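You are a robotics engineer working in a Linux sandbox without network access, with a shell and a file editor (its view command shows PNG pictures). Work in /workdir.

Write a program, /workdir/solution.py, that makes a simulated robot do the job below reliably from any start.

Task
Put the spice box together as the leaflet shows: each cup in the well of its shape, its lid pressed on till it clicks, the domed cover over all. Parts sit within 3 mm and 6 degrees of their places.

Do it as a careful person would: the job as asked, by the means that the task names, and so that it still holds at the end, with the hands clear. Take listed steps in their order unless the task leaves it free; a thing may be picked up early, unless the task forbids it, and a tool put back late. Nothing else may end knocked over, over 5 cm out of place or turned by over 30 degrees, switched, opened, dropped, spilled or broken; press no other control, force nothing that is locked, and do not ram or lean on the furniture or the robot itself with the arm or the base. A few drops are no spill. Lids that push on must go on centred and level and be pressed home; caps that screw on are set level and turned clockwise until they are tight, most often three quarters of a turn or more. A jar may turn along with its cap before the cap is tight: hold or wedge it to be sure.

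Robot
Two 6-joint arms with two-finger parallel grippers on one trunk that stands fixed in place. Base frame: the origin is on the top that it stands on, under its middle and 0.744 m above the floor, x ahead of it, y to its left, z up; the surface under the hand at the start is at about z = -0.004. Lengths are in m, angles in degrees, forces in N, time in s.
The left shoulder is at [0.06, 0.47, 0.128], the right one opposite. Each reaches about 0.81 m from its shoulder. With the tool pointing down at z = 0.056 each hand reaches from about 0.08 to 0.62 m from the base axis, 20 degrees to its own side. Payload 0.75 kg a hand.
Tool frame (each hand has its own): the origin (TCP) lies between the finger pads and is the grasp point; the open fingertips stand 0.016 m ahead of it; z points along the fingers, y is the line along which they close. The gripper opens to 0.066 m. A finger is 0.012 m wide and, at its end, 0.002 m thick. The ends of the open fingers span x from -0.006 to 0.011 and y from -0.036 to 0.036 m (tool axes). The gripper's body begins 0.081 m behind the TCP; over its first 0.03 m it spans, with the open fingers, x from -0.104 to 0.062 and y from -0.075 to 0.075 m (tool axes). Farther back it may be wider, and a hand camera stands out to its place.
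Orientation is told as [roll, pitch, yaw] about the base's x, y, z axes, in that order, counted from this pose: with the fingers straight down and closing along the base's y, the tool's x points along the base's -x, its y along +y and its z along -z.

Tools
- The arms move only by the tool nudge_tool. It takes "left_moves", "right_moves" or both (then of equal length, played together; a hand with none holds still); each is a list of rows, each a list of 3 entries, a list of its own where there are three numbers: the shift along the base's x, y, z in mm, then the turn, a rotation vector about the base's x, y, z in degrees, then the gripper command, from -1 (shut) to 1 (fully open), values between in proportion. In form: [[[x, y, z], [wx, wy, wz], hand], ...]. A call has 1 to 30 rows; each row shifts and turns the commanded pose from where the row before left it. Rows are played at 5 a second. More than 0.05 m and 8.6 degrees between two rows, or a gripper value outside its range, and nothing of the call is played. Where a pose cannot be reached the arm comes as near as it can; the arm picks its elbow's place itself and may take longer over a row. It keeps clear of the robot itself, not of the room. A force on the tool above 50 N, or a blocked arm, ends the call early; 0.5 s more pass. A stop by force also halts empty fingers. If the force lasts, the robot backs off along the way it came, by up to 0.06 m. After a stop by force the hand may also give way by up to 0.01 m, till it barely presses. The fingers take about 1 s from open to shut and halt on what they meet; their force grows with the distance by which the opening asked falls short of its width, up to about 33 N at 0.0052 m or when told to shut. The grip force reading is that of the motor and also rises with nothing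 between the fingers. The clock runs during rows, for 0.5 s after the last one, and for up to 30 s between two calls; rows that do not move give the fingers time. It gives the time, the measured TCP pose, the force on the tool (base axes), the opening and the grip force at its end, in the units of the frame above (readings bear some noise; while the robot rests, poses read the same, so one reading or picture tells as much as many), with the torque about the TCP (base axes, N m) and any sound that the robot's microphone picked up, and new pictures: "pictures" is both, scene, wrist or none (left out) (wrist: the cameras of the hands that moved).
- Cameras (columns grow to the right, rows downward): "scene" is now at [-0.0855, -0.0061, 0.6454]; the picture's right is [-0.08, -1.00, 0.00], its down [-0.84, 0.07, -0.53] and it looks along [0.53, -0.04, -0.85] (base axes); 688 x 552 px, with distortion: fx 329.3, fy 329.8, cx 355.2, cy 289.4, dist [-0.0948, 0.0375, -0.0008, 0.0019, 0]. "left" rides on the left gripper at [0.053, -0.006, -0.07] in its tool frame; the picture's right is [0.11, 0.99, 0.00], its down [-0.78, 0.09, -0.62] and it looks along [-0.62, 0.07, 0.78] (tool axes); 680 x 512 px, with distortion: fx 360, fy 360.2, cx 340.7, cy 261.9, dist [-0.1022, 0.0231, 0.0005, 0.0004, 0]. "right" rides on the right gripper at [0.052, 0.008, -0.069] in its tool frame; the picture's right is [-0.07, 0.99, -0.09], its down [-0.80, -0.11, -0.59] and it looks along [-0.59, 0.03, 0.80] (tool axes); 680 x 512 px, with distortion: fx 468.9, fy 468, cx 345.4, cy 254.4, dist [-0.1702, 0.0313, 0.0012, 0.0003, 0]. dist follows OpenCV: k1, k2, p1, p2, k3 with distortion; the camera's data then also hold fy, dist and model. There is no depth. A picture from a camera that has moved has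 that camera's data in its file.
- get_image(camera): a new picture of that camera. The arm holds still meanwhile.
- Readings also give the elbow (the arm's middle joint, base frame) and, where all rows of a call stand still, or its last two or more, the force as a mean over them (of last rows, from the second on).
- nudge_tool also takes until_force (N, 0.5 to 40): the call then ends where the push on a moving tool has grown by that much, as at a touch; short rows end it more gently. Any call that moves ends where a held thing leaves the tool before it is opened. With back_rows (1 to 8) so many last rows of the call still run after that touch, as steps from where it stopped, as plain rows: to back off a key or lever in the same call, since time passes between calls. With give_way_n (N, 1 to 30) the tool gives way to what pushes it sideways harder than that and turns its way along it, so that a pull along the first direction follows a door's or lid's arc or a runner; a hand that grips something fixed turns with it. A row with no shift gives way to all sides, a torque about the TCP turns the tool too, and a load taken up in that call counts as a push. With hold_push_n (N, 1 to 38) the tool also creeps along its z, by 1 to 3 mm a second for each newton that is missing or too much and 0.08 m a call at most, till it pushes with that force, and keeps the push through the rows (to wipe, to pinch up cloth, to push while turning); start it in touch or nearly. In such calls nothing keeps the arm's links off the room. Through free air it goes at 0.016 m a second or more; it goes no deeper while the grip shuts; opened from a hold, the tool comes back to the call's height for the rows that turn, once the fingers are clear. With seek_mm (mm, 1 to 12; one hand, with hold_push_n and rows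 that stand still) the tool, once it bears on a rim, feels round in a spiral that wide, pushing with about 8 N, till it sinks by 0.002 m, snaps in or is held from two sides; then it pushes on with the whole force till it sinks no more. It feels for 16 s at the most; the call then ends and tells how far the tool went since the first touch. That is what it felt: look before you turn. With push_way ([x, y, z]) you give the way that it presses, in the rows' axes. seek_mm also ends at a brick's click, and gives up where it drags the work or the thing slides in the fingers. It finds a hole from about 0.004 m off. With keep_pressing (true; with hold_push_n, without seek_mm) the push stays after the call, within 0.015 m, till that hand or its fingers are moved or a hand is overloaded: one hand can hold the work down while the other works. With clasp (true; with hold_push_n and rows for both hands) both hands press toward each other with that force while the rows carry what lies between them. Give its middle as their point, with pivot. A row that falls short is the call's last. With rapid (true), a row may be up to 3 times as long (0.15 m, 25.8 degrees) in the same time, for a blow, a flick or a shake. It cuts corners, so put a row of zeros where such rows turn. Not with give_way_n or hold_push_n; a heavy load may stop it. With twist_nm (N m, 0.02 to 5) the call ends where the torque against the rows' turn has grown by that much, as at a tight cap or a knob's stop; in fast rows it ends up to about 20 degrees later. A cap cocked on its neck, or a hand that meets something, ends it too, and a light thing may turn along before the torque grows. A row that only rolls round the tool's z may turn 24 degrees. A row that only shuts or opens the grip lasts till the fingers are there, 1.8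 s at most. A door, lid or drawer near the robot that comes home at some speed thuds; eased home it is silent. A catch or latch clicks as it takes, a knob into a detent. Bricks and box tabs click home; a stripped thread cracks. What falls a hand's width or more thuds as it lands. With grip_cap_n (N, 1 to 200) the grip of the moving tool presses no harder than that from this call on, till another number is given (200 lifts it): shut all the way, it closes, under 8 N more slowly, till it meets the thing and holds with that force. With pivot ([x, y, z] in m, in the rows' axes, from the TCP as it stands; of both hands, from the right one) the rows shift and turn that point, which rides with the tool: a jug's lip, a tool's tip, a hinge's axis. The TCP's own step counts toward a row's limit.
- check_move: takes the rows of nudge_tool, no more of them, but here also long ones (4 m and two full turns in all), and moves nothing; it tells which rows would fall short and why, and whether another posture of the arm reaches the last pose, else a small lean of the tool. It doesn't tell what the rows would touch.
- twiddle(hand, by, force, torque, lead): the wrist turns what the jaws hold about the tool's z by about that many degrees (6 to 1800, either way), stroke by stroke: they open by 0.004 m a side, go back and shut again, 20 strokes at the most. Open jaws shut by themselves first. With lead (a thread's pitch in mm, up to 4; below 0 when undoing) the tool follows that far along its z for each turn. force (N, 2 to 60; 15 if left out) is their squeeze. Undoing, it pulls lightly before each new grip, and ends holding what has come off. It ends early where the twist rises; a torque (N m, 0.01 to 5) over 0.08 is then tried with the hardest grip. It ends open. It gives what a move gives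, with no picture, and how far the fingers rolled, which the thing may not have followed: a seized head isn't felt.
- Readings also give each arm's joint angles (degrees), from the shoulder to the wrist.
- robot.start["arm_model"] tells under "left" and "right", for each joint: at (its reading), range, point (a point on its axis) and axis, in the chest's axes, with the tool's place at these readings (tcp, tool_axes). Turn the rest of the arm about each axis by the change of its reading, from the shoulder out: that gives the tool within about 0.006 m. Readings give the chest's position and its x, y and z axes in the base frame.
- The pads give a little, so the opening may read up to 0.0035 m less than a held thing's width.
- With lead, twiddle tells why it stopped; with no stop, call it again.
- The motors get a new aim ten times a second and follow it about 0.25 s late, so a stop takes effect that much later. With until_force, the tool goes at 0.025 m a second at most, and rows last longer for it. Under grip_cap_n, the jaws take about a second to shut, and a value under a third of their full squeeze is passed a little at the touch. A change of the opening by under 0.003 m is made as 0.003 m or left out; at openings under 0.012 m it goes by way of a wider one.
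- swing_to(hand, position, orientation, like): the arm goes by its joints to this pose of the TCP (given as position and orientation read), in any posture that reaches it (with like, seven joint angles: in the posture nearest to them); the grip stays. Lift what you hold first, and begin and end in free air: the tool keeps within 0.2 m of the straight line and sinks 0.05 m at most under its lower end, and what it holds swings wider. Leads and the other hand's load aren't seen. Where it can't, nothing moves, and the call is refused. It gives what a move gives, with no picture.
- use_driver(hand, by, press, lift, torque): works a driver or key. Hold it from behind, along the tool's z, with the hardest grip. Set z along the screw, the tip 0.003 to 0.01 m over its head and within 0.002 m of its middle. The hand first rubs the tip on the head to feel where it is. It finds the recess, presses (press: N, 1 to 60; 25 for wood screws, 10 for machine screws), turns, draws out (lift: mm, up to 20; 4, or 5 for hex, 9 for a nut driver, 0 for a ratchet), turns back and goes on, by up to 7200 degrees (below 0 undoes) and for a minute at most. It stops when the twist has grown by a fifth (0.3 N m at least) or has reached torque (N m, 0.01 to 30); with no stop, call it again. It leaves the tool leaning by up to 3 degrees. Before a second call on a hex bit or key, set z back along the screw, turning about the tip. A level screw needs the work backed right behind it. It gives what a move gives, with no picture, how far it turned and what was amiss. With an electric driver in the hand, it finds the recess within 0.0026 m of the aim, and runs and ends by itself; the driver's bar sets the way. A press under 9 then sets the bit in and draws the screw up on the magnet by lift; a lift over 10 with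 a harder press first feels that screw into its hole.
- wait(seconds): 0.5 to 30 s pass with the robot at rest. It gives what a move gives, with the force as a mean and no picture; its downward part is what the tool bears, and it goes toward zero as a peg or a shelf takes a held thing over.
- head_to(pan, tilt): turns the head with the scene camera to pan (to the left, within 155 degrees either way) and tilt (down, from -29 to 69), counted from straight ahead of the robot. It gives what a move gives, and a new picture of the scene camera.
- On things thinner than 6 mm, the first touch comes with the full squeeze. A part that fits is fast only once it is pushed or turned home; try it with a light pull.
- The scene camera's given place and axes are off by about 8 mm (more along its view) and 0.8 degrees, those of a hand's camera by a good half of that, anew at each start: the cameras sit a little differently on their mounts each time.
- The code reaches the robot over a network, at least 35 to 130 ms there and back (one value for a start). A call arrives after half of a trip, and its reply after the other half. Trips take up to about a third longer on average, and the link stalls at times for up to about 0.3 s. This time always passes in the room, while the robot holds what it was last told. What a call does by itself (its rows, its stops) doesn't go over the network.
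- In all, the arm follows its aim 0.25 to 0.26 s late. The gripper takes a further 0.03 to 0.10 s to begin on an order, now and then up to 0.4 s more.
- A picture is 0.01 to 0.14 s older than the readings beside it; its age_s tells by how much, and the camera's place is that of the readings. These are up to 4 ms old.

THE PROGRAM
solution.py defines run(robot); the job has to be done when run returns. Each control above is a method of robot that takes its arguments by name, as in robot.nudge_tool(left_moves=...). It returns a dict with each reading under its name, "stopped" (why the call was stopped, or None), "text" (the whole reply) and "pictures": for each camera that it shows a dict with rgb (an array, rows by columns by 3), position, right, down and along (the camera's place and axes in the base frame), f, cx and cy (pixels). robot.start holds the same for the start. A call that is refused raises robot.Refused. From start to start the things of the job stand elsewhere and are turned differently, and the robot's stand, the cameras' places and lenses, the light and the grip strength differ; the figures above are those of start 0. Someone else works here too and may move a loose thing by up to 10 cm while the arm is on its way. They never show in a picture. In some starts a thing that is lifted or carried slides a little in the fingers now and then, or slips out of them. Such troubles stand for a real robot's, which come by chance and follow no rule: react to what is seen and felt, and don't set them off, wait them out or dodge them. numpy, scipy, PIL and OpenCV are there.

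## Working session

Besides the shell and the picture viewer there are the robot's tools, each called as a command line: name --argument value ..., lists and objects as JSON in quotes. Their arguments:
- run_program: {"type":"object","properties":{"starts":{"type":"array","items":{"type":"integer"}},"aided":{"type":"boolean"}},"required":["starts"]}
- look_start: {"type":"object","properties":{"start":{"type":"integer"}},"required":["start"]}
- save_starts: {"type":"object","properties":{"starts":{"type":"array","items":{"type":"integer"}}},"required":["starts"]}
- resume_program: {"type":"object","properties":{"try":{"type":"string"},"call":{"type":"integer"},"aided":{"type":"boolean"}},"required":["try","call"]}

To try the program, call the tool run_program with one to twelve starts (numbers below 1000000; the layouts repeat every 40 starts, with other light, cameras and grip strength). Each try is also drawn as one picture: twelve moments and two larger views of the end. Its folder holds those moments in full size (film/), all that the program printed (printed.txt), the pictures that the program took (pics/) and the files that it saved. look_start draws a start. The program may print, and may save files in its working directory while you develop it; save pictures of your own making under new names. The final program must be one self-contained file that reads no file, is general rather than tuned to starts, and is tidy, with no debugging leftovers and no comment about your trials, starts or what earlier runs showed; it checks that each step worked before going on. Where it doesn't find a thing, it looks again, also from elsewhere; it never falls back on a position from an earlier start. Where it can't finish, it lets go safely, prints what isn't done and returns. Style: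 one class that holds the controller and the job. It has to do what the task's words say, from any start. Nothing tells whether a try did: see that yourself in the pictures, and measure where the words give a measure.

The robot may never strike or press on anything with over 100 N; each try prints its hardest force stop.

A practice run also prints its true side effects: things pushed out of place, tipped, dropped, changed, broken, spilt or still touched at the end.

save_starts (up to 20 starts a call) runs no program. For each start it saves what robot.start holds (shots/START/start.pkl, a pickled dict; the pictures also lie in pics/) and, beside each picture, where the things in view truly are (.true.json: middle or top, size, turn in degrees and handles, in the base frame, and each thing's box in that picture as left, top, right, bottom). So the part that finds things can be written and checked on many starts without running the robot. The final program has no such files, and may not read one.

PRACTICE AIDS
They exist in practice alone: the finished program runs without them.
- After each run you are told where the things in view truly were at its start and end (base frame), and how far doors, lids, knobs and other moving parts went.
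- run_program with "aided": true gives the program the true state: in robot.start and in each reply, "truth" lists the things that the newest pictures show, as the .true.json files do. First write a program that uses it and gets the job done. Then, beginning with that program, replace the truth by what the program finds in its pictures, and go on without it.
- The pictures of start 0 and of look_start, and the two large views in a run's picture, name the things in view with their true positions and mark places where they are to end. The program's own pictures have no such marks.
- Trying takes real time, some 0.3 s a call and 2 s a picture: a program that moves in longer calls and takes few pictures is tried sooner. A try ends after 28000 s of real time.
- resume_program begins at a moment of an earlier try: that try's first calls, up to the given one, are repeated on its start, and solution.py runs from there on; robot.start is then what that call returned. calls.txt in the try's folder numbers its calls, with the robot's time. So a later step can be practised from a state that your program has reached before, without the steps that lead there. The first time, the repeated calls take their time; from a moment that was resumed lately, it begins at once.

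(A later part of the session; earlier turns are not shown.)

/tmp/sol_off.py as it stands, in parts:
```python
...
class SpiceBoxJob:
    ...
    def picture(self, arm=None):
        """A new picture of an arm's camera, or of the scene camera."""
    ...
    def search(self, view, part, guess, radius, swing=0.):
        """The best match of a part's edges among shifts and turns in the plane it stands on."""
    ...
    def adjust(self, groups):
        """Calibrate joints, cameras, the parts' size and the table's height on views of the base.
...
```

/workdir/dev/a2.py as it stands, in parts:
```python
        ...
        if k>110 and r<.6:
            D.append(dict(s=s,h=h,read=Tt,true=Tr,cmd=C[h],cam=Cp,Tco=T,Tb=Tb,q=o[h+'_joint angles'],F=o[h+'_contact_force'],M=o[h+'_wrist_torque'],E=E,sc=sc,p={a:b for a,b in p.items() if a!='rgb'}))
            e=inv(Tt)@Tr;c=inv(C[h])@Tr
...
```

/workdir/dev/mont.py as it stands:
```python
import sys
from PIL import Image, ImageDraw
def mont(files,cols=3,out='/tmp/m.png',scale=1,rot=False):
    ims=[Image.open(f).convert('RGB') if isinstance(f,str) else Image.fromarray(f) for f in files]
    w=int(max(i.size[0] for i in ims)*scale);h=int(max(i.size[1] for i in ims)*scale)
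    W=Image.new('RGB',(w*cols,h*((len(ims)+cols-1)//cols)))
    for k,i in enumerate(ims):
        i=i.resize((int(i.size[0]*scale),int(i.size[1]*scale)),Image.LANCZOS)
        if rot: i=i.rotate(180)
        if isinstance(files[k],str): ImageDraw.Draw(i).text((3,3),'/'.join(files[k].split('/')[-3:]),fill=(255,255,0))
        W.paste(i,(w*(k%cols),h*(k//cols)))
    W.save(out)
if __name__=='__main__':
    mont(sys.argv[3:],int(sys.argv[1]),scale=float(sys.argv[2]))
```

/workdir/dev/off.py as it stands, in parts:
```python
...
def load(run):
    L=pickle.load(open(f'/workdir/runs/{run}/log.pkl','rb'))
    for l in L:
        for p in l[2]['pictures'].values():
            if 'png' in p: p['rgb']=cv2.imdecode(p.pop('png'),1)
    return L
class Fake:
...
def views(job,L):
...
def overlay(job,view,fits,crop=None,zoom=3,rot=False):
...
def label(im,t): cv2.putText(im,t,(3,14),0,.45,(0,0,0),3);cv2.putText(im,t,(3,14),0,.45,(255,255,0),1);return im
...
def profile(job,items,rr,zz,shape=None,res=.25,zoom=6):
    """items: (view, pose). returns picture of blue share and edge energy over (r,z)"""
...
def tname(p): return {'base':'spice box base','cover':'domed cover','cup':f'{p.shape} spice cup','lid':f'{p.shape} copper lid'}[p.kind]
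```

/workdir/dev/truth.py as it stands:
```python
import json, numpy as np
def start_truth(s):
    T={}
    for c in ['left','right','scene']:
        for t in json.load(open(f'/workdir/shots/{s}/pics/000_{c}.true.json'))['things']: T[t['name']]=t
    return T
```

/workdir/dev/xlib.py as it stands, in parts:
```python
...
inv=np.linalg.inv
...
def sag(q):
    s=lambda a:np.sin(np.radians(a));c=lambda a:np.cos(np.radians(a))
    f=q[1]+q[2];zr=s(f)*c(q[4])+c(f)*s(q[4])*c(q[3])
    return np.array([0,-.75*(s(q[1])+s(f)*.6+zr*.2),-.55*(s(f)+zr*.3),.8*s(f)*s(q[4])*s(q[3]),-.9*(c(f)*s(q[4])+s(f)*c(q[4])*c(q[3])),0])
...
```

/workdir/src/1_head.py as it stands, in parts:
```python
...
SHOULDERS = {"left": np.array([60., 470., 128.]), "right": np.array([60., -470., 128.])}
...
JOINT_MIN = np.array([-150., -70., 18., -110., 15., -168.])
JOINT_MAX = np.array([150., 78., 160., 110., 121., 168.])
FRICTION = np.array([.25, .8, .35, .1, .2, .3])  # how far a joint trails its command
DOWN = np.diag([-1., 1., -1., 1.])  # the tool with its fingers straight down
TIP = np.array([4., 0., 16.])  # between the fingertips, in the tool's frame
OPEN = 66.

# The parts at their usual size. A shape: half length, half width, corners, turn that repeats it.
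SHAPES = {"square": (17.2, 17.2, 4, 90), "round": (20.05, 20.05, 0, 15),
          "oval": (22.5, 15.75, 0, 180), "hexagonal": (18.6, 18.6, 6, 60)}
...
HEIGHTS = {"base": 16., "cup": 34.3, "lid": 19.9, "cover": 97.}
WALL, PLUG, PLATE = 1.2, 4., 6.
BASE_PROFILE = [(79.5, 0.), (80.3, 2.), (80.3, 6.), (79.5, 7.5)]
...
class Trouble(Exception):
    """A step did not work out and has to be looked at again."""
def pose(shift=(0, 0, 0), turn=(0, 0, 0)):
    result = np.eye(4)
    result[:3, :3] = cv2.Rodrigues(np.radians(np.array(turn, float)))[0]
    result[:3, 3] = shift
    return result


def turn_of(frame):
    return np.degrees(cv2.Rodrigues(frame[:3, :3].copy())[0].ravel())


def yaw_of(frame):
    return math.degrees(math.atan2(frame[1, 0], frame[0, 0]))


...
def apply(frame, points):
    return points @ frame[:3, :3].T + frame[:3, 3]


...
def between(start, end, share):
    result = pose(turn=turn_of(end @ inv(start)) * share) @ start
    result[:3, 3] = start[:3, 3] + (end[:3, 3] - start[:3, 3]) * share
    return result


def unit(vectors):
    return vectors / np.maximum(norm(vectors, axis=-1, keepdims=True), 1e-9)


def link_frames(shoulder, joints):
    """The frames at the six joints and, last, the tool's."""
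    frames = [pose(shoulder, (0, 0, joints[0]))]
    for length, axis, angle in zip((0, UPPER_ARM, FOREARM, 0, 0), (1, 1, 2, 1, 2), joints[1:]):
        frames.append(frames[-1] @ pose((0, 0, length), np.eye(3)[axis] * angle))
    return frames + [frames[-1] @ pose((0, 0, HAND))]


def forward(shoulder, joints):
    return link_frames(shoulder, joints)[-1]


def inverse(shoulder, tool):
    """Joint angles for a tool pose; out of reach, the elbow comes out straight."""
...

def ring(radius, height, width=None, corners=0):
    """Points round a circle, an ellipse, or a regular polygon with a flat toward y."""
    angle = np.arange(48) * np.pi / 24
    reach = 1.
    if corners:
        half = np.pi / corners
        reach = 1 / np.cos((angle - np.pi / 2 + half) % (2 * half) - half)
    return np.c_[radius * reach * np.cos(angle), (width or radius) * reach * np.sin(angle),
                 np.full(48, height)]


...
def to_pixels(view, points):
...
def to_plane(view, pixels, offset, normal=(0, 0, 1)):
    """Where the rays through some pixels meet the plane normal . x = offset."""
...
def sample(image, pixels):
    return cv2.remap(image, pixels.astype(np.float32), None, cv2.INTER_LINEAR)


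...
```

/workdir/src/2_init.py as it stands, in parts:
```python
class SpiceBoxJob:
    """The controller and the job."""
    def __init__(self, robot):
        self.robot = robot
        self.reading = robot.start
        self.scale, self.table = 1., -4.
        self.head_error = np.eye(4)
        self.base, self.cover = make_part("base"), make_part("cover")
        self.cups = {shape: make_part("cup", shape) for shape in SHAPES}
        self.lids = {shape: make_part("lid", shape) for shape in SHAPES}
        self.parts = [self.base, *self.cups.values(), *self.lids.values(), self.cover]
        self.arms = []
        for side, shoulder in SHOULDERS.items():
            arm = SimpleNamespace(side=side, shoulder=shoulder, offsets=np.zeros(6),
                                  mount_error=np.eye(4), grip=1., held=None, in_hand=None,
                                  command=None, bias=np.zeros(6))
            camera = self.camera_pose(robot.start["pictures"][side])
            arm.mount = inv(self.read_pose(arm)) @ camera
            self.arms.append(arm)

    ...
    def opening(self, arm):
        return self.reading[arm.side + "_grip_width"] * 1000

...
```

```bash
cd /workdir/src; python3 - <<'E'
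s=open('1_head.py').read()
s=s.replace('''FRICTION = np.array([.25, .8, .35, .1, .2, .3])  # how far a joint trails its command
''','''FRICTION = np.array([.28, .7, .42, .1, .12, .3])  # how far a joint trails its command
SOFTNESS = np.array([.6, .185, .215, 1.2, .9, 2.])  # how far it gives way per N m
PARKED = np.array([0., -25., 120., 0., 85., 0.])
''')
s=s.replace('''TIP = np.array([4., 0., 16.])  # between the fingertips, in the tool's frame
OPEN = 66.
''','''PINCH = np.array([4., 0., 9.])  # where the fingers hold a part, in the tool's frame
OPEN = 66.
HAND_BALLS = np.array(  # x, y, z, radius: the gripper's body, its camera and the wrist
    [(x, y, -97, 16) for x in (-90, -55, -20, 15, 50) for y in (-62, -31, 0, 31, 62)]
    + [(66, -14, -76, 22), (66, 14, -76, 22), (-95, 0, -135, 34), (0, 0, -140, 45),
       (0, 0, -200, 45)], float)
''')
s=s.replace('''WALL, PLUG''','''GRIP_HEIGHTS = {"cup": 25., "lid": 15.5, "cover": 83.}
WALL, PLUG''')
s=s.replace('''def ring(radius''','''def sag(joints):
    """What has to be added to the joints' command to bear the arm's own weight."""
    upper, fore, roll, pitch = np.radians([joints[1], joints[1] + joints[2], joints[3], joints[4]])
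    sin, cos = math.sin, math.cos
    out = sin(fore) * cos(pitch) + cos(fore) * sin(pitch) * cos(roll)
    return np.array([0, -.78 * sin(upper) - .5 * sin(fore) - .08 * out, -.6 * sin(fore) - .1 * out,
                     .69 * sin(fore) * sin(pitch) * sin(roll),
                     -.43 * (cos(fore) * sin(pitch) + sin(fore) * cos(pitch) * cos(roll)), 0])


def tool_at(place, yaw, lean, point=PINCH):
    """The tool pose that brings a point of the tool to a place; lean > 0 lowers the camera."""
    return pose(place, (0, 0, yaw)) @ pose(turn=(0, -lean, 0)) @ DOWN @ pose(-point)


def ring(radius''')
open('1_head.py','w').write(s)
s=open('2_init.py').read()
s=s.replace("        self.arms = []\n","        self.leaflet, self.table_edges, self.strays = None, None, []\n        self.arms = []\n")
s=s.replace("command=None, bias=np.zeros(6))","bias=np.zeros(6))\n            arm.command = self.joints(arm)")
open('2_init.py','w').write(s)
E
cat > 3_move.py <<'E'
    # ---- Moving

    def play(self, arm, commands):
        """Send a list of joint commands as rows of shifts and turns. Returns the sounds heard."""
        rows, last = [], forward(SHOULDERS[arm.side], arm.command)
        for command in commands:
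            goal = forward(SHOULDERS[arm.side], command)
            shift, turn = goal[:3, 3] - last[:3, 3], turn_of(goal @ inv(last))
            count = 1 + int(max(norm(shift) / 48, norm(turn) / 8.3))
            rows += [[(shift / count).tolist(), (turn / count).tolist(), arm.grip]] * count
            last, arm.command = goal, command
        heard = ""
        for first in range(0, len(rows), 30):
            self.reading = self.robot.nudge_tool(**{arm.side + "_moves": rows[first:first + 30]})
            heard += self.reading["text"]
            if self.reading["stopped"]:
                arm.command = self.joints(arm) - arm.offsets
                raise Trouble(self.reading["stopped"])
        return heard

    def follow(self, arm, path, pushes=None):
        """Go through true joint angles, leading the soft joints by their sag and friction.

        pushes: for each of them, the force in N with which the tool is to press down.
        """
        last = self.joints(arm)
        lead = np.clip(arm.command + arm.offsets - last - sag(last) - arm.bias, -FRICTION, FRICTION)
        commands = []
        for joints, push in zip(path, itertools.repeat(0.) if pushes is None else pushes):
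            moving = abs(joints - last) > .06
            lead = np.where(moving, np.sign(joints - last) * FRICTION, lead)
            last = np.where(moving, joints, last)
            command = joints - arm.offsets + sag(joints) + arm.bias + lead
            if push:
                *frames, tool = link_frames(arm.shoulder, joints)
                levers = [np.cross(frame[:3, axis], apply(tool, PINCH) - frame[:3, 3])[2]
                          for frame, axis in zip(frames, (2, 1, 1, 2, 1, 2))]
                command -= SOFTNESS * np.array(levers) / 1000 * push
            commands.append(command)
        return self.play(arm, commands + commands[-1:])

    def line(self, arm, start, goal, step):
        """Joint angles along a straight line of the tool."""
        length = max(norm(goal[:3, 3] - start[:3, 3]), 3 * norm(turn_of(goal @ inv(start))))
        shares = np.linspace(0, 1, 2 + int(length / step))[1:]
        return [inverse(arm.shoulder, between(start, goal, share)) for share in shares]

    def slide(self, arm, goal, step=8.):
        self.follow(arm, self.line(arm, self.tool(arm), goal, step))

    def settle(self, arm, goal, sideways=.7, upward=2., tries=8):
        """Go straight to a pose in free air and correct until the readings are close to it."""
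        for _ in range(tries):
            self.slide(arm, goal, 5.)
            miss = apply(self.tool(arm), PINCH) - apply(goal, PINCH)
            if norm(miss[:2]) < sideways and abs(miss[2]) < upward:
                break
            arm.bias += .4 * np.clip(inverse(arm.shoulder, goal) - self.joints(arm), -.5, .5)

    def set_grip(self, arm, opening):
        arm.grip = float(np.clip((opening - 33) / 33, -1, 1))
        self.play(arm, [arm.command] * 3)

    def travel(self, arm, goal):
        """Go to a tool pose round the things in the way, with the other arm parked."""
        for other in self.arms:
            if other is not arm:
                self.park(other)
        arm.bias = np.zeros(6)
        self.follow(arm, self.route(arm, goal))

    def park(self, arm):
        if abs(self.joints(arm) - PARKED).max() > 8:
            arm.bias = np.zeros(6)
            self.follow(arm, self.route(arm, forward(arm.shoulder, PARKED)))
            self.synchronise(arm)

    def synchronise(self, arm):
        """Make the robot's commanded pose equal to the one tracked here."""
        tool = forward(SHOULDERS[arm.side], arm.command)
        turn = tool @ DOWN
        angles = np.degrees([math.atan2(turn[2, 1], turn[2, 2]), -math.asin(turn[2, 0])])
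        self.reading = self.robot.swing_to(
            hand=arm.side, position=(tool[:3, 3] / 1000).tolist(),
            orientation=[*angles.tolist(), yaw_of(turn)],
            like=list(self.reading[arm.side + "_joint angles"]))

    def fold_arms(self):
        """Draw both hands straight back toward their shoulders and out of the scene's view."""
        for arm in sorted(self.arms, key=lambda arm: -self.joints(arm)[2]):
            start = self.joints(arm)
            self.follow(arm, self.sweep(arm, [start, np.r_[start[0], PARKED[1:5], start[5]], PARKED]))
            self.synchronise(arm)

E
cat > 4_plan.py <<'E'
    # ---- Planning

    def posts(self, skip=()):
        """What stands on the table, as upright cylinders: x, y, radius, top."""
        found = [(0, 0, 58, 45), (0, 0, 36, 900), (-40, 0, 36, 900)]
        found += [(*spot[:2], 30, self.table + 45) for spot in self.strays]
        held = [arm.held for arm in self.arms]
        for part in self.parts:
            if part.pose is None or any(part is other for other in (*skip, *held)):
                continue
            steps = {"base": [(81, 16)], "cup": [(23, 35)], "lid": [(23, 6), (7, 20)],
                     "cover": [(80, 56), (62, 70), (13, 97)]}[part.kind]
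            found += [(*part.pose[:2, 3], radius * self.scale, part.pose[2, 3] + top * self.scale)
                      for radius, top in steps]
        return np.array(found, float)

    def room(self, balls, posts):
        """The least distance of some balls from the posts, the leaflet and the wall behind."""
        aside = norm(balls[:, None, :2] - posts[:, :2], axis=2) - posts[:, 2]
        gaps = [np.maximum(aside, balls[:, 2:3] - posts[:, 3]).min(1)]
        gaps += [-(balls[:, :2] @ edge[:2] + edge[2]) for edge in self.table_edges if edge[0] > .8]
        if self.leaflet:
            x, y, z = apply(inv(self.leaflet.pose), balls[:, :3]).T
            gaps.append(np.maximum.reduce([-x, abs(y) - self.leaflet.half, z - 310]))
        return (np.min(gaps, 0) - balls[:, 3]).min()

    def clearance(self, arm, joints, posts, finger_posts, opening=OPEN):
        """The room round the arm's body and round its fingers; -100 where it cannot reach."""
        if (joints < JOINT_MIN).any() or (joints > JOINT_MAX).any():
            return -100., -100.
        frames = link_frames(arm.shoulder, joints)
        tool = frames[-1]
        forearm = np.linspace(frames[2][:3, 3], frames[3][:3, 3], 5)
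        hand = np.c_[apply(tool, HAND_BALLS[:, :3]), HAND_BALLS[:, 3]]
        body = np.vstack([hand, np.c_[forearm, np.full(5, 40.)]])
        mount = np.array([[*arm.shoulder[:2], 85, 190], [-40, arm.shoulder[1], 110, 80]])
        fingers = np.array([(x, sign * (opening / 2 + radius), z, radius) for sign in (1, -1)
                            for x, z, radius in ((0, 14, 2), (8, 14, 2), (3, 0, 5), (3, -18, 10),
                                                 (2, -45, 18))], float)
        fingers[:, :3] = apply(tool, fingers[:, :3])
        return (min(self.room(body, posts), self.room(hand, mount),
                    (body[:, 2] - body[:, 3]).min() - self.table),
                self.room(fingers, finger_posts))

    def effort(self, arm, tool, posts, finger_posts, opening=OPEN, finger_room=2.):
        """How awkward a tool pose is for an arm; infinite if it is out of reach or too tight."""
        joints = inverse(arm.shoulder, tool)
        body, fingers = self.clearance(arm, joints, posts, finger_posts, opening)
        limit = np.minimum(joints - JOINT_MIN, JOINT_MAX - joints)
        if body < 8 or fingers < finger_room or limit.min() < 3:
            return math.inf
        return (max(0, 35 - body) / 12) ** 2 + (max(0, finger_room + 6 - fingers) / 5) ** 2 + (
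            (np.maximum(0, 20 - limit) / 12) ** 2).sum() + (joints[5] / 250) ** 2

    def sweep(self, arm, corners):
        """Joint angles, a row apart, through some postures, with a gentle start and stop."""
        dense = np.vstack([np.linspace(a, b, 8) for a, b in zip(corners, corners[1:])])
        tools = [forward(arm.shoulder, joints) for joints in dense]
        rows = np.cumsum([0] + [max(norm(b[:3, 3] - a[:3, 3]) / 34, norm(turn_of(b @ inv(a))) / 7)
                                for a, b in zip(tools, tools[1:])])
        index = np.arange(int(rows[-1]) + 4)
        pace = np.cumsum(np.minimum(1, np.minimum(index + 1, index[::-1] + 1) / 4))
        return np.array([np.interp(pace / pace[-1] * rows[-1], rows, joint) for joint in dense.T]).T

    def route(self, arm, goal):
        """The shortest way with room, among ways that rise and draw in by various amounts."""
        posts = self.posts()

        def room(joints):
            least = min(self.clearance(arm, joints, posts, posts, self.opening(arm)))
            if arm.held:
                frame = forward(arm.shoulder, joints) @ arm.in_hand
                points = apply(frame, arm.held.solids[0].points * self.scale)
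                least = min(least, self.room(np.c_[points, np.zeros(len(points))], posts),
                            points[:, 2].min() - self.table)
            return min(least, forward(arm.shoulder, joints)[2, 3] - 18 - self.table)

        def detour(tool, height, share):
            result = tool.copy()
            out = tool[:2, 3] - arm.shoulder[:2]
            result[:2, 3] = arm.shoulder[:2] + out + (unit(out) * 290 - out) * share
            result[2, 3] = max(tool[2, 3], self.table + height)
            return np.clip(inverse(arm.shoulder, result), JOINT_MIN, JOINT_MAX)

        ends = self.tool(arm), goal
        first, last = (inverse(arm.shoulder, tool) for tool in ends)
        best, best_margin = None, -math.inf
        for height, share in ((0, 0), (100, 0), (100, .3), (150, 0), (150, .3), (150, .6), (200, 0),
                              (200, .3), (200, .6), (200, 1), (260, .5)):
            path = self.sweep(arm, [first, *(detour(tool, height, share) for tool in ends), last])
            rooms = np.array([room(joints) for joints in path])
            index = np.arange(len(path))
            wanted = np.minimum(22, np.minimum(room(first) + index, room(last) + index[::-1]) - 3)
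            margin = (rooms - wanted).min()
            if margin > best_margin:
                best, best_margin = path, margin
            if margin >= 0:
                break
        if best_margin < -16:
            raise Trouble(f"no free way for the {arm.side} arm")
        return best

    def viewpoints(self, arm, point, distances, leans):
        """Tool poses from which an arm's camera sees a point clear of the fingers, easiest first."""
        posts, found = self.posts(), []
        eye = (arm.mount @ arm.mount_error)[:3, 3]
        for yaw, lean, distance in itertools.product(range(0, 360, 20), leans, distances):
            tool = tool_at(point, yaw, lean, eye + distance * unit(np.array([-.45, 0, 1])))
            effort = self.effort(arm, tool, posts, posts, finger_room=22.)
            if effort < 4:
                found.append((effort + abs(lean - leans[0]) / 20 + distance / distances[0], tool))
        return sorted(found, key=lambda entry: entry[0])

E
cat > 6_find.py <<'E'
    # ---- Finding things

    @staticmethod
    def warmth(view):
        """Positive on brass and copper, negative on the blue table, near zero on grey."""
        return (view.image[..., 0] - view.image[..., 2]) / (view.image.sum(2) + 20)

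    @staticmethod
    def patches(mask):
        """The pixels of each connected patch of a mask, largest first."""
        _, labels, stats, _ = cv2.connectedComponentsWithStats(mask.astype(np.uint8))
        order = 1 + np.argsort(-stats[1:, cv2.CC_STAT_AREA])
        return [np.argwhere(labels == k)[:, ::-1] for k in order if stats[k, cv2.CC_STAT_AREA] > 14]

    @staticmethod
    def hull_mask(view, pixels):
        mask = np.zeros(view.image.shape[:2], np.uint8)
        return cv2.fillConvexPoly(mask, cv2.convexHull(pixels.astype(np.int32)), 1) > 0

    def find_table(self):
        """Find the table's outline and the leaflet that leans back on it."""
        view = self.picture()
        warmth = self.warmth(view)
        middle = np.mgrid[80:350:10, -300:300:10, 0:1].reshape(3, -1).T
        blue = np.percentile(sample(warmth, to_pixels(view, middle)[None]), 40)
        whiteness = view.image.min(2)
        self.grey = np.median(warmth[(whiteness > np.percentile(whiteness, 97))])
        cloth = cv2.morphologyEx((warmth < .6 * blue + .4 * self.grey).astype(np.uint8),
                                 cv2.MORPH_OPEN, np.ones((5, 5)))
        pixels = self.patches(cloth)[0]
        self.table_mask = self.hull_mask(view, pixels)
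        rim = cv2.approxPolyDP(cv2.convexHull(pixels.astype(np.int32)), 5, True)[:, 0]
        self.table_edges = ConvexHull(to_plane(view, rim, self.table)[:, :2]).equations
        paper = self.table_mask & (abs(warmth - self.grey) < .04)
        paper &= whiteness > .78 * np.percentile(whiteness[paper], 99)
        pixels = self.patches(cv2.morphologyEx(paper.astype(np.uint8), cv2.MORPH_CLOSE,
                                               np.ones((5, 5))))[0]
        self.table_mask &= ~self.hull_mask(view, pixels)
        rim = cv2.approxPolyDP(cv2.convexHull(pixels.astype(np.int32)), 2, True)[:, 0]
        corners = to_plane(view, rim, self.table)
        sides = np.roll(corners, -1, 0) - corners
        front = np.argmax(sides[:, 1])
        yaw = math.degrees(math.atan2(-sides[front, 0], sides[front, 1]))
        face = pose(corners[front], (0, 0, yaw)) @ pose((-8, 0, 0), (0, 19, 0))
        on_face = to_plane(view, rim, face[:3, 0] @ face[:3, 3], face[:3, 0])
        across = apply(inv(face), on_face)[:, 1]
        self.leaflet = SimpleNamespace(pose=face @ pose((0, (across.max() + across.min()) / 2, 0)),
                                       half=np.ptp(across) / 2 + 10)

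    def scan(self, view):
        """Find the base and the cover in a scene picture, and list the other brassy patches."""
        brass = self.table_mask & (self.warmth(view) > self.grey + .07)
        spots = []
        for pixels in self.patches(brass):
            points = to_plane(view, pixels, self.table + 15)
            spot = points.mean(0)
            if (self.table_edges @ np.r_[spot[:2], 1]).max() < -12:
                spots.append((spot, np.ptp(points[:, :2], axis=0).min(), pixels))
        for part, swing in ((self.base, 180), (self.cover, 0)):
            if part.pose is None:
                fits = []
                for _, size, pixels in spots:
                    if size > 90 and self.unexplained(view, pixels).mean() > .3:
                        place = to_plane(view, pixels, self.table + .45 * HEIGHTS[part.kind]).mean(0)
                        guess = self.search(view, part, pose((*place[:2], self.table)), 36, swing)
                        fits.append(self.fit(view, part, guess, (9, 9, 4, .5, .5, 5), 2.))
                best = max(fits, key=lambda fit: fit.quality, default=None)
                if best and best.quality > (.8 if swing else .5):
                    part.pose = pose((*best.pose[:2, 3], self.table), (0, 0, yaw_of(best.pose)))
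        for _, _, pixels in spots:
            brass[pixels[:, 1], pixels[:, 0]] = self.unexplained(view, pixels)
        self.strays = [to_plane(view, pixels, self.table + 15).mean(0)
                       for pixels in self.patches(brass)]
        self.strays = [spot for spot in self.strays
                       if (self.table_edges @ np.r_[spot[:2], 1]).max() < -12]

    def unexplained(self, view, pixels):
        """Which pixels belong to no part whose place is known."""
        known = np.zeros(view.image.shape[:2], np.uint8)
        for part in self.parts:
            if part.pose is not None:
                points = np.vstack([body.points for body in part.solids]) * self.scale
                known |= self.hull_mask(view, to_pixels(view, apply(part.pose, points)))
        return cv2.dilate(known, np.ones((9, 9)))[pixels[:, 1], pixels[:, 0]] == 0

    def calibration_views(self, arm):
        """Fits of the base from postures that differ as much as the room allows."""
        top = apply(self.base.pose, np.array([0, 0, HEIGHTS["base"]]))
        tools = [tool for _, tool in self.viewpoints(arm, top, (185, 250), (0, -18, 15, -36, 28))]
        if len(tools) < 6:
            raise Trouble(f"the {arm.side} hand has no view of the base")
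        postures = np.array([inverse(arm.shoulder, tool) for tool in tools])
        chosen = [0]
        while len(chosen) < min(9, len(tools)):
            apart = norm((postures[:, None] - postures[chosen]) * (2, 2, 2, 2, 2, .6), axis=2)
            chosen.append(apart.min(1).argmax())
        fits = []
        for index in sorted(chosen, key=lambda index: postures[index, 5]):
            self.travel(arm, tools[index])
            view = self.picture(arm)
            guess = self.search(view, self.base, self.base.pose, 42, 6)
            fit = self.fit(view, self.base, guess, (20, 20, 15, 6, 6, 6), 10.)
            if fit.quality > .8 and fit.count > 90:
                fits.append(fit)
        return fits

    def inspect(self, spot):
        """Look closely at a patch and tell which cup or lid it is."""
        options = [(effort, arm, tool) for arm in self.arms if not arm.held
                   for effort, tool in self.viewpoints(arm, spot, (165, 220), (-10, 5, -25, 20))[:1]]
        if not options:
            return
        _, arm, tool = min(options, key=lambda option: option[0])
        self.travel(arm, tool)
        view = self.picture(arm)
        fits = []
        for part in self.parts:
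            if part.shape and part.pose is None:
                repeat = SHAPES[part.shape][3]
                guess = self.search(view, part, pose((*spot[:2], self.table)), 24,
                                    repeat / 2 if repeat > 15 else 0)
                fits.append(self.fit(view, part, guess, (4, 4, 1.5, .5, .5, 6), 3.))
        best = max(fits, key=lambda fit: fit.quality, default=None)
        if best and best.quality > .6:
            best.part.pose = best.pose

E
cat > 7_job.py <<'E'
    def run(self):
        self.fold_arms()
        self.robot.head_to(pan=0, tilt=60)
        self.find_table()
        view = self.picture()
        self.scan(view)
        group = [self.fit(view, self.base, self.base.pose, (9, 9, 9, 1, 1, 5), 2.)]
        for arm in self.arms:
            group += self.calibration_views(arm)
        print(np.round(self.adjust([group]), 2))
        for arm in self.arms:
            self.park(arm)
        self.cover.pose = None
        self.scan(self.picture())
        for spot in sorted(self.strays, key=lambda spot: spot[1]):
            self.inspect(spot)
        self.strays = []


def run(robot):
    SpiceBoxJob(robot).run()
E
cd ../dev; cat > s2.py <<'E'
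from off import *
from truth import start_truth
ims=[]
for s in (0,1,6,12):
    L=load(f'003_start{s}');job=SpiceBoxJob(Fake(L[0][2]));job.robot.o=[l[2] for l in L if 'scene' in l[2]['pictures']][1]
    t0=time.time();job.find_table();v=job.picture();job.scan(v);T=start_truth(s)
    print(s,time.time()-t0,job.grey,job.table_edges.ravel())
    lf=T['leaflet'];print(' leaflet',job.leaflet.pose[:3,3],yaw_of(job.leaflet.pose),job.leaflet.half,apply(pose(np.array(lf['centre'])*1000,(0,0,lf['yaw']+90)),np.array([-lf['size'][1]*500,0,0])),lf['yaw']+90,lf['size'])
    for p in (job.base,job.cover): print(' ',p.name,p.pose[:3,3],yaw_of(p.pose),T[tname(p)]['centre'],T[tname(p)]['yaw'])
    print(' ',len(job.strays),[min(norm(sp[:2]-np.array(T[tname(p)]['centre'][:2])*1000) for sp in job.strays).round() for p in job.parts[1:9]])
    im=v.image.astype(np.uint8);im[~job.table_mask]//=2
    for u in to_pixels(v,np.array(job.strays)): cv2.circle(im,u.astype(int),14,(255,0,0))
    ims.append(im)
    for a in job.arms:
        t0=time.time();print(len(job.viewpoints(a,job.base.pose[:3,3]+[0,0,16],(185,250),(0,-18,15,-36,28))),time.time()-t0)
mont(ims,2,scale=.8)
E
python3 s2.py
```

```text
0 1.6019656658172607 0.033558443 [   1.      0.05 -604.06   -1.      0.   -200.21   -1.     -0.07 -213.28   -0.05    1.   -637.1    -0.55    0.84 -587.8     0.08   -1.   -593.25   -0.12   -0.99 -562.55]
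 leaflet [390.37  74.21  -4.  ] -1.90992984457204 209.0005937430933 [413.01  74.66 126.  ] -1.0 [0.413, 0.19, 0.261]
  base [146.1  -6.8  -4. ] 12.102854849272699 [0.155, -0.007, 0.003] 12.0
  cover [ 265.88 -250.57   -4.  ] 1.6173999114611477 [0.272, -0.248, 0.043] -70.0
  8 [np.float64(8.0), np.float64(10.0), np.float64(9.0), np.float64(12.0), np.float64(22.0), np.float64(18.0), np.float64(19.0), np.float64(25.0)]
76 0.04317474365234375
80 0.04433274269104004
1 1.5855367183685303 0.003928694 [   0.99   -0.14 -761.73   -0.77   -0.63 -312.05   -0.11   -0.99 -620.58   -0.99    0.12  -74.28   -0.74    0.67 -280.22    0.87    0.5  -962.67    0.13    0.99 -631.33]
 leaflet [ 507.06 -156.1    -4.  ] -13.149618240716514 218.98026503698492 [ 508.49 -171.18  127.  ] -13.0 [0.424, 0.194, 0.268]
  base [324.68 -45.46  -4.  ] -81.59688646730298 [0.331, -0.061, 0.002] -82.0
  cover [ 338.07 -342.41   -4.  ] 0.7483570598694866 [0.334, -0.351, 0.042] 45.0
  8 [np.float64(18.0), np.float64(15.0), np.float64(20.0), np.float64(16.0), np.float64(16.0), np.float64(21.0), np.float64(19.0), np.float64(21.0)]
66 0.0291140079498291
124 0.04325294494628906
6 1.6408696174621582 0.007120951 [  -0.03   -1.   -692.73    1.     -0.02 -711.45    1.     -0.03 -715.22   -1.      0.04 -138.69   -1.      0.05 -138.94   -0.6     0.8  -351.71   -0.68   -0.73 -388.55   -0.42   -0.91 -536.34
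    0.99    0.16 -790.82    0.03    1.   -573.17]
 leaflet [473.44 -55.55  -4.  ] -4.940205734056665 221.8564599971675 [462.03 -38.81 132.  ] -6.0 [0.425, 0.195, 0.268]
  base [237.1   -8.97  -4.  ] -34.523733927917796 [0.232, 0.006, 0.006] -35.0
  cover [ 362.64 -305.95   -4.  ] -0.8379993208804106 [0.35, -0.286, 0.046] 85.0
  8 [np.float64(15.0), np.float64(13.0), np.float64(24.0), np.float64(13.0), np.float64(16.0), np.float64(19.0), np.float64(19.0), np.float64(18.0)]
98 0.042502403259277344
116 0.04669332504272461
12 1.6251842975616455 0.04019838 [   1.      0.09 -756.13    0.08   -1.   -607.57   -0.08    1.   -640.84   -0.91   -0.42 -206.84   -0.67   -0.74 -312.75   -0.95    0.3  -213.39   -0.79    0.62 -307.27]
 leaflet [561.14  82.94  -4.  ] 6.1333409422341925 201.93793606287284 [551.34  90.24 121.  ] 5.0 [0.389, 0.178, 0.246]
  base [305.54  46.79  -4.  ] -82.87472079786954 [0.298, 0.051, 0.006] -83.0
  cover [ 463.03 -238.66   -4.  ] 2.0525934080365777 [0.451, -0.231, 0.047] 161.0
  8 [np.float64(12.0), np.float64(10.0), np.float64(15.0), np.float64(14.0), np.float64(6.0), np.float64(5.0), np.float64(3.0), np.float64(9.0)]
131 0.04442286491394043
73 0.030028104782104492
```

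View /tmp/m.png

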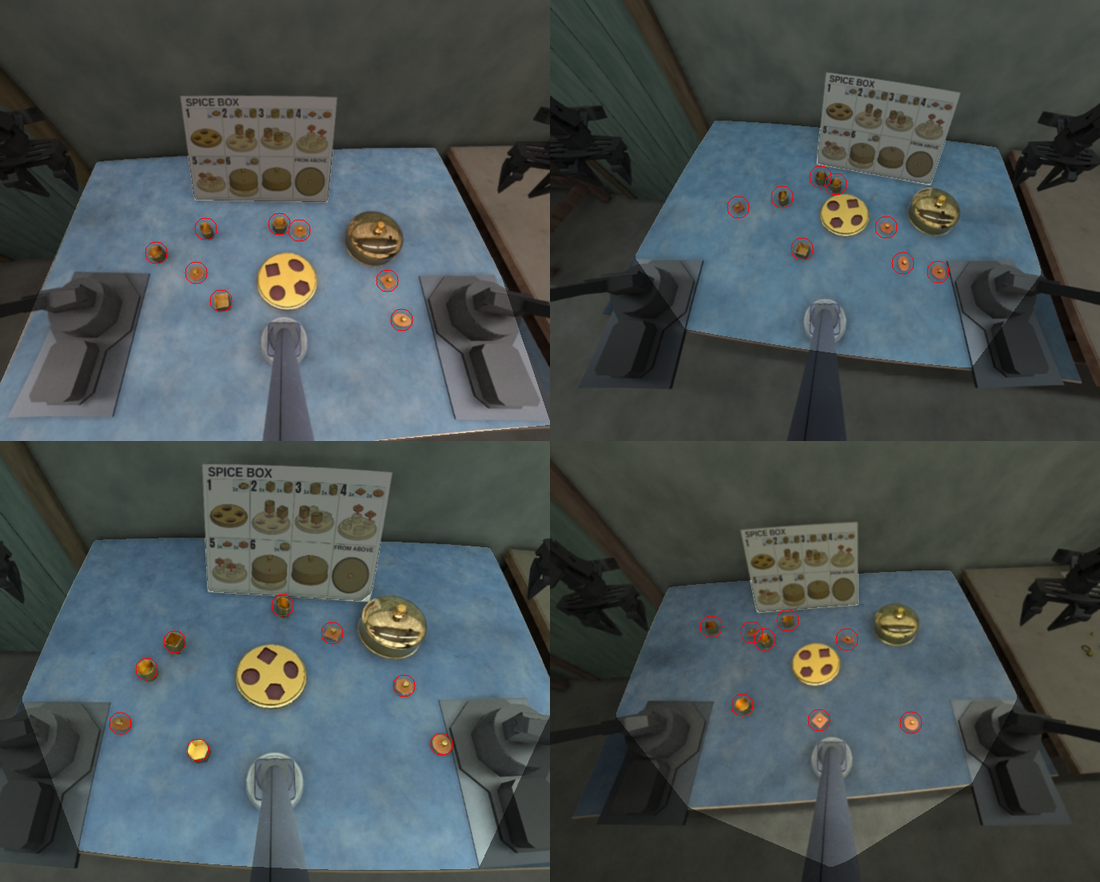

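```bash
cd /workdir/dev; cat > wrap.py <<'E'


# ======== development wrapper ========
import pickle, copy, sys, traceback, time
np.set_printoptions(suppress=True, linewidth=220, precision=1)
def tname(p): return {'base':'spice box base','cover':'domed cover','cup':f'{p.shape} spice cup','lid':f'{p.shape} copper lid'}[p.kind]
def short(T): return '%s%s'%(T[:3,3],turn_of(T))
class Proxy:
    def __init__(s,r):
        s.r=r;s.start=r.start;s.Refused=r.Refused;s.n=0;s.T={};s.t=0;s.f=open('notes.txt','w');s.take(r.start);s.calls=[]
    def note(s,*a): print('%d %.0fs'%(s.n,s.t),*a,file=s.f,flush=True)
    def take(s,o):
        for t in o.get('truth',[]): s.T[t['name']]=dict(t,n=s.n)
        s.t=o.get('t',s.t)
    def __getattr__(s,name):
        def call(**k):
            s.n+=1;o=getattr(s.r,name)(**k);s.take(o)
            x=[l for l in o['text'].split('\n') if not l.startswith(('left_','right_','chest','head','t:','taken','stops so far'))]
            if x: s.note('  TEXT',x)
            s.calls.append((s.n,name,k,{a:b for a,b in o.items() if a not in('pictures','truth','text')}))
            return o
        return call
class Dev(SpiceBoxJob):
    def __init__(s,r): super().__init__(r);s.views=[];s.fits=[];s.note=r.note
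    def state(s):
        return dict(parts={p.name:(None if p.pose is None else p.pose.copy(),p.seated) for p in s.parts},arms=[(a.offsets,a.mount_error,a.shoulder,a.held and a.held.name,a.in_hand,a.mount) for a in s.arms],glob=(s.head_error,s.scale,s.table),truth=dict(s.robot.T),extra=(s.leaflet,s.table_edges,list(s.strays)))
    def picture(s,arm=None):
        v=super().picture(arm);v.n=s.robot.n
        s.views.append(({k:(a.side if k=='arm' and a else a) for k,a in vars(v).items() if k!='image'},s.state(),sys._getframe(1).f_code.co_name));return v
    def fit(s,view,part,guess,spread,reach=5.):
        f=super().fit(view,part,guess,spread,reach);who=sys._getframe(1).f_code.co_name
        s.fits.append((view.n,part.name,guess,spread,reach,f.pose,f.quality,f.count,who,s.state()['parts']));return f
    def settle(s,arm,goal,*a,**k):
        n=s.robot.n;r=super().settle(arm,goal,*a,**k);T=s.tool(arm)
        s.note('  settle',s.robot.n-n,apply(T,PINCH)-apply(goal,PINCH),turn_of(T@inv(goal)));return r
def traced(name):
    def show(a):
        if isinstance(a,SimpleNamespace): return getattr(a,'name',None) or getattr(a,'side',None) or ('q%.2f/%d %s'%(a.quality,a.count,short(a.pose)) if hasattr(a,'quality') else '.')
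        if isinstance(a,np.ndarray): return short(a) if a.shape==(4,4) else str(a)
        if isinstance(a,(tuple,list)): return '('+' '.join(show(b) for b in a[:6])+')'
        return '%.1f'%a if isinstance(a,float) else str(a)[:30]
    def f(s,*a,**k):
        s.note(name,*map(show,a))
        try: r=getattr(SpiceBoxJob,name)(s,*a,**k)
        except Trouble as e: s.note('  !!',name,e);raise
        if r is not None: s.note('  ->',name,show(r))
        return r
    if hasattr(SpiceBoxJob,name): setattr(Dev,name,f)
for _n in TRACE.split(): traced(_n)
def run(robot):
    r=Proxy(robot);job=Dev(r);t0=time.time()
    try: job.run();extra(job)
    except Exception: traceback.print_exc(file=sys.stdout)
    finally:
        pickle.dump((job.views,job.fits,r.calls,job.state()),open('log.pkl','wb'));r.note('real',round(time.time()-t0))
E
cat > mk.sh <<'E'
#!/bin/bash
# mk.sh [extra.py] : development build;  mk.sh final : plain build
cd /workdir; cat src/[0-8]_*.py > solution.py
[ "$1" = final ] && exit
echo "TRACE='$(cat dev/trace.txt)'" >> solution.py
cat dev/wrap.py >> solution.py
if [ -n "$1" ]; then cat dev/$1 >> solution.py; else echo "def extra(job): pass" >> solution.py; fi
python3 -m py_compile solution.py
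E
chmod +x mk.sh; echo -n "inspect calibration_views" > trace.txt
cat > e1.py <<'E'
def extra(s):
    for p in s.parts:
        t=s.robot.T[tname(p)]
        print(p.name,None if p.pose is None else (p.pose[:3,3]-np.r_[t['centre'][:2],t['foot_top_z'][0]]*1000,round((yaw_of(p.pose)-t['yaw']+15)%30-15,1)))
    for p in [s.cover,s.lids['square'],s.lids['oval'],s.cups['square'],s.cups['round'],s.cups['oval'],s.lids['round']]:
        if p.pose is None: continue
        arm=s.arms[int(p.pose[1,3]<0)];c=p is s.cover
        V=[t for _,t in s.viewpoints(arm,p.pose[:3,3]+[0,0,45 if c else 15],(215,260) if c else (135,160),(0,-25,20,38))]
        D=np.array([t[:3,2]*2-t[:3,0]*.9 for t in V]);ch=[0]
        for i in range(9 if c else 4): ch.append(norm(D[:,None]-D[ch],axis=2).min(1).argmax())
        for i in sorted(ch,key=lambda i:inverse(arm.shoulder,V[i])[5]):
            s.travel(arm,V[i]);v=s.picture(arm);s.fit(v,p,s.search(v,p,p.pose,10),(5,5,1,.4,.4,5),3)
E
./mk.sh e1.py
```

```text
(no output)
```

run_program --starts '[1,6]' --aided true

```text
start 1: the program ran to its end; ended at 355 s after 166 calls; force stops 0; side effects: none; picture: runs/008_start1/film.png
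truly, at the start (base frame, m): spice box base middle [0.331, -0.061, 0.002], turned -82.0 degrees; round spice cup middle [0.442, -0.034, 0.011], turned 119.0 degrees; square spice cup middle [0.195, 0.066, 0.011], turned -110.0 degrees; hexagonal spice cup middle [0.474, 0.017, 0.011], turned 148.0 degrees; oval spice cup middle [0.385, 0.142, 0.011], turned 175.0 degrees; domed cover middle [0.334, -0.351, 0.042], turned 45.0 degrees; round copper lid middle [0.134, -0.328, 0.004], turned 97.0 degrees; square copper lid middle [0.357, 0.293, 0.004], turned -139.0 degrees; hexagonal copper lid middle [0.282, -0.193, 0.004], turned 69.0 degrees; oval copper lid middle [0.161, -0.228, 0.004], turned -7.0 degrees; leaflet middle [0.603, -0.193, 0.127], turned -103.0 degrees
truly, at the end (base frame, m): spice box base middle [0.331, -0.061, 0.002], turned -82.0 degrees; round spice cup middle [0.442, -0.034, 0.011], turned 119.0 degrees; square spice cup middle [0.195, 0.066, 0.011], turned -110.0 degrees; hexagonal spice cup middle [0.474, 0.017, 0.011], turned 148.0 degrees; oval spice cup middle [0.385, 0.142, 0.011], turned 175.0 degrees; domed cover middle [0.334, -0.351, 0.042], turned 45.0 degrees; round copper lid middle [0.134, -0.328, 0.004], turned 97.0 degrees; square copper lid middle [0.357, 0.293, 0.004], turned -139.0 degrees; hexagonal copper lid middle [0.282, -0.193, 0.004], turned 69.0 degrees; oval copper lid middle [0.161, -0.228, 0.004], turned -7.0 degrees
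[0.2 0.4 0.3 0.5 0.5 0.4 0.5 0.5 0.4 0.3 0.3 0.6 0.4 0.3 0.3 0.4 0.5 0.5 0.3]
base (array([-0.7,  3.8,  0.1]), 0.6)
square cup (array([-0. ,  2.7, -1.9]), 0.3)
round cup (array([-0.3,  3.9, -1. ]), 0.7)
oval cup (array([-0.8,  3.9, -1.6]), 0.2)
hexagonal cup (array([-1.1,  4.4, -1.2]), 0.4)
square lid (array([-1.9,  3.8,  0.4]), -0.1)
round lid (array([-0.3,  3.2, -0.6]), -8.5)
oval lid (array([ 0.8,  3.3, -0.1]), -0.3)
hexagonal lid (array([ 0.6,  4.1, -1.8]), 0.2)
cover (array([ 7.5, -3.6,  0.1]), -12.8)

start 6: the program ran to its end; ended at 333 s after 159 calls; force stops 0; side effects: none; picture: runs/008_start6/film.png
truly, at the start (base frame, m): spice box base middle [0.232, 0.006, 0.006], turned -35.0 degrees; round spice cup middle [0.239, 0.284, 0.015], turned -23.0 degrees; square spice cup middle [0.312, 0.231, 0.015], turned 158.0 degrees; hexagonal spice cup middle [0.058, 0.147, 0.015], turned 103.0 degrees; oval spice cup middle [0.415, -0.025, 0.015], turned 26.0 degrees; domed cover middle [0.35, -0.286, 0.046], turned 85.0 degrees; round copper lid middle [0.069, -0.342, 0.008], turned -85.0 degrees; square copper lid middle [0.343, -0.144, 0.008], turned -118.0 degrees; hexagonal copper lid middle [0.2, -0.289, 0.008], turned -74.0 degrees; oval copper lid middle [0.118, 0.326, 0.008], turned -95.0 degrees; leaflet middle [0.559, -0.049, 0.132], turned -96.0 degrees
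truly, at the end (base frame, m): spice box base middle [0.232, 0.006, 0.006], turned -35.0 degrees; round spice cup middle [0.239, 0.284, 0.015], turned -23.0 degrees; square spice cup middle [0.312, 0.231, 0.015], turned 158.0 degrees; hexagonal spice cup middle [0.058, 0.147, 0.015], turned 103.0 degrees; oval spice cup middle [0.411, 0.065, 0.015], turned 27.0 degrees; domed cover middle [0.35, -0.286, 0.046], turned 85.0 degrees; round copper lid middle [0.069, -0.342, 0.008], turned -85.0 degrees; square copper lid middle [0.343, -0.144, 0.008], turned -118.0 degrees; hexagonal copper lid middle [0.2, -0.289, 0.008], turned -74.0 degrees; oval copper lid middle [0.118, 0.326, 0.008], turned -95.0 degrees
[0.2 0.5 0.3 0.3 0.4 0.3 0.2 0.3 0.3 0.4 0.5 0.5 0.7 0.6 0.5 0.7 0.7 0.4 0.6]
base (array([ 1.8, -0.5, -1.2]), 0.8)
square cup (array([ 0.1, -0.1, -2.7]), 0.2)
round cup (array([ 0.2, -0.6, -2.7]), -8.7)
oval cup (array([ 2.2,  0.4, -4.3]), 1.5)
hexagonal cup (array([ 1.6, -2.3, -2.5]), 0.6)
square lid (array([ 4.1,  0.4, -2. ]), 0.9)
round lid (array([ 5.6, -2. , -1.1]), -5.5)
oval lid (array([-0.2, -1.1, -1. ]), 0.0)
hexagonal lid (array([ 5.5, -0.5, -4. ]), 0.6)
cover (array([ 7.3, -1.5, -1.2]), 6.5)
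```

```bash
cd /workdir/dev; cat >> off.py <<'E'
class Run:
    def __init__(s,run):
        s.dir=glob.glob(f'/workdir/runs/{run}')[0];V,s.fits,s.calls,s.end=pickle.load(open(s.dir+'/log.pkl','rb'));s.V={v[0]['n']:v for v in V}
        s.job=SpiceBoxJob(Fake(pickle.load(open('/workdir/shots/0/start.pkl','rb'))));s.P={p.name:p for p in s.job.parts}
    def restore(s,st):
        j=s.job
        for n,(T,se) in st['parts'].items(): s.P[n].pose,s.P[n].seated=T,se
        for a,b in zip(j.arms,st['arms']): a.offsets,a.mount_error,a.shoulder,h,a.in_hand,a.mount=b;a.held=h and s.P[h]
        j.head_error,j.scale,j.table=st['glob'];j.leaflet,j.table_edges,j.strays=st['extra'][:3];s.truth=st['truth']
    def view(s,n):
        d,st,who=s.V[n];s.restore(st);v=SimpleNamespace(**d);c=v.arm or 'scene';v.who=who
        v.arm=v.arm and s.job.arms[v.arm=='right']
        v.rgb=cv2.imread(glob.glob(f'{s.dir}/pics/{n:03d}_{c}.png')[0])[...,::-1]
        v.image=cv2.GaussianBlur(v.rgb.astype(np.float32),(0,0),.7);return v
    def each(s,name=None,who=None):
        for n,pn,guess,spread,reach,T,q,c,w,parts in s.fits:
            if (name is None or name in pn) and (who is None or w in who.split()):
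                v=s.view(n)
                for k,(P,se) in parts.items(): s.P[k].pose,s.P[k].seated=P,se
                yield SimpleNamespace(view=v,part=s.P[pn],guess=guess,spread=spread,reach=reach,pose=T,quality=q,count=c,who=w,n=n)
E
cat > g1.py <<'E'
from off import *
ims=[];PR=[]
R=Run('008_start1');job=R.job;I={}
for f in R.each(who='extra'): I.setdefault(f.part.name,[]).append(f)
for n,F in I.items():
    print(n,np.array([f.quality for f in F]))
    for f in (F[1:5:2] if n!='cover' else F[:8]): ims.append(label(overlay(job,f.view,[(f.part,f.pose)],380,rot=True),'%s %.2f'%(n,f.quality)))
mont(ims,5)
it=lambda n:[(f.view,f.pose) for f in I[n][:14]]
C=np.median([f.pose[:3,3] for f in I['cover']],0);C[2]=job.table-.7;cv=[(f.view,pose(C)) for f in I['cover']];print(np.array([f.pose[:3,3] for f in I['cover']])-C)
mont(profile(job,it('square lid'),(-6,5),(-3,10),'square',zoom=9)+profile(job,it('square cup'),(-6,5),(27,40),'square',zoom=9)+profile(job,it('square lid')+it('oval lid'),(0,11),(8,23),zoom=8)[1:]+profile(job,cv,(0,90),(-4,104),res=1,zoom=5)+profile(job,cv,(0,20),(76,102),zoom=5)[1:],4,'/tmp/m2.png')
E
python3 g1.py; tail -1 ../runs/008_start1/notes.txt; grep TEXT ../runs/008_start*/notes.txt | head -5
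```

```text
166 355s real 237
../runs/008_start1/notes.txt:1 3s   TEXT ["right joints allow a turn about the tool's z of: [170.0, -170.0]"]
../runs/008_start1/notes.txt:3 9s   TEXT ["left joints allow a turn about the tool's z of: [170.0, -170.0]"]
../runs/008_start1/notes.txt:8 18s   TEXT ["left joints allow a turn about the tool's z of: [310.0, -30.0]"]
../runs/008_start1/notes.txt:10 20s   TEXT ["left joints allow a turn about the tool's z of: [270.0, -70.0]"]
../runs/008_start1/notes.txt:12 25s   TEXT ["left joints allow a turn about the tool's z of: [240.0, -100.0]"]Traceback (most recent call last):
  File "/workdir/dev/g1.py", line 4, in <module>
    for f in R.each(who='extra'): I.setdefault(f.part.name,[]).append(f)
             ~~~~~~^^^^^^^^^^^^^
  File "/workdir/dev/off.py", line 85, in each
    v=s.view(n)
  File "/workdir/dev/off.py", line 80, in view
    v.rgb=cv2.imread(glob.glob(f'{s.dir}/pics/{n:03d}_{c}.png')[0])[...,::-1]
                     ~~~~~~~~~~~~~~~~~~~~~~~~~~~~~~~~~~~~~~~~~~^^^
IndexError: list index out of range
```

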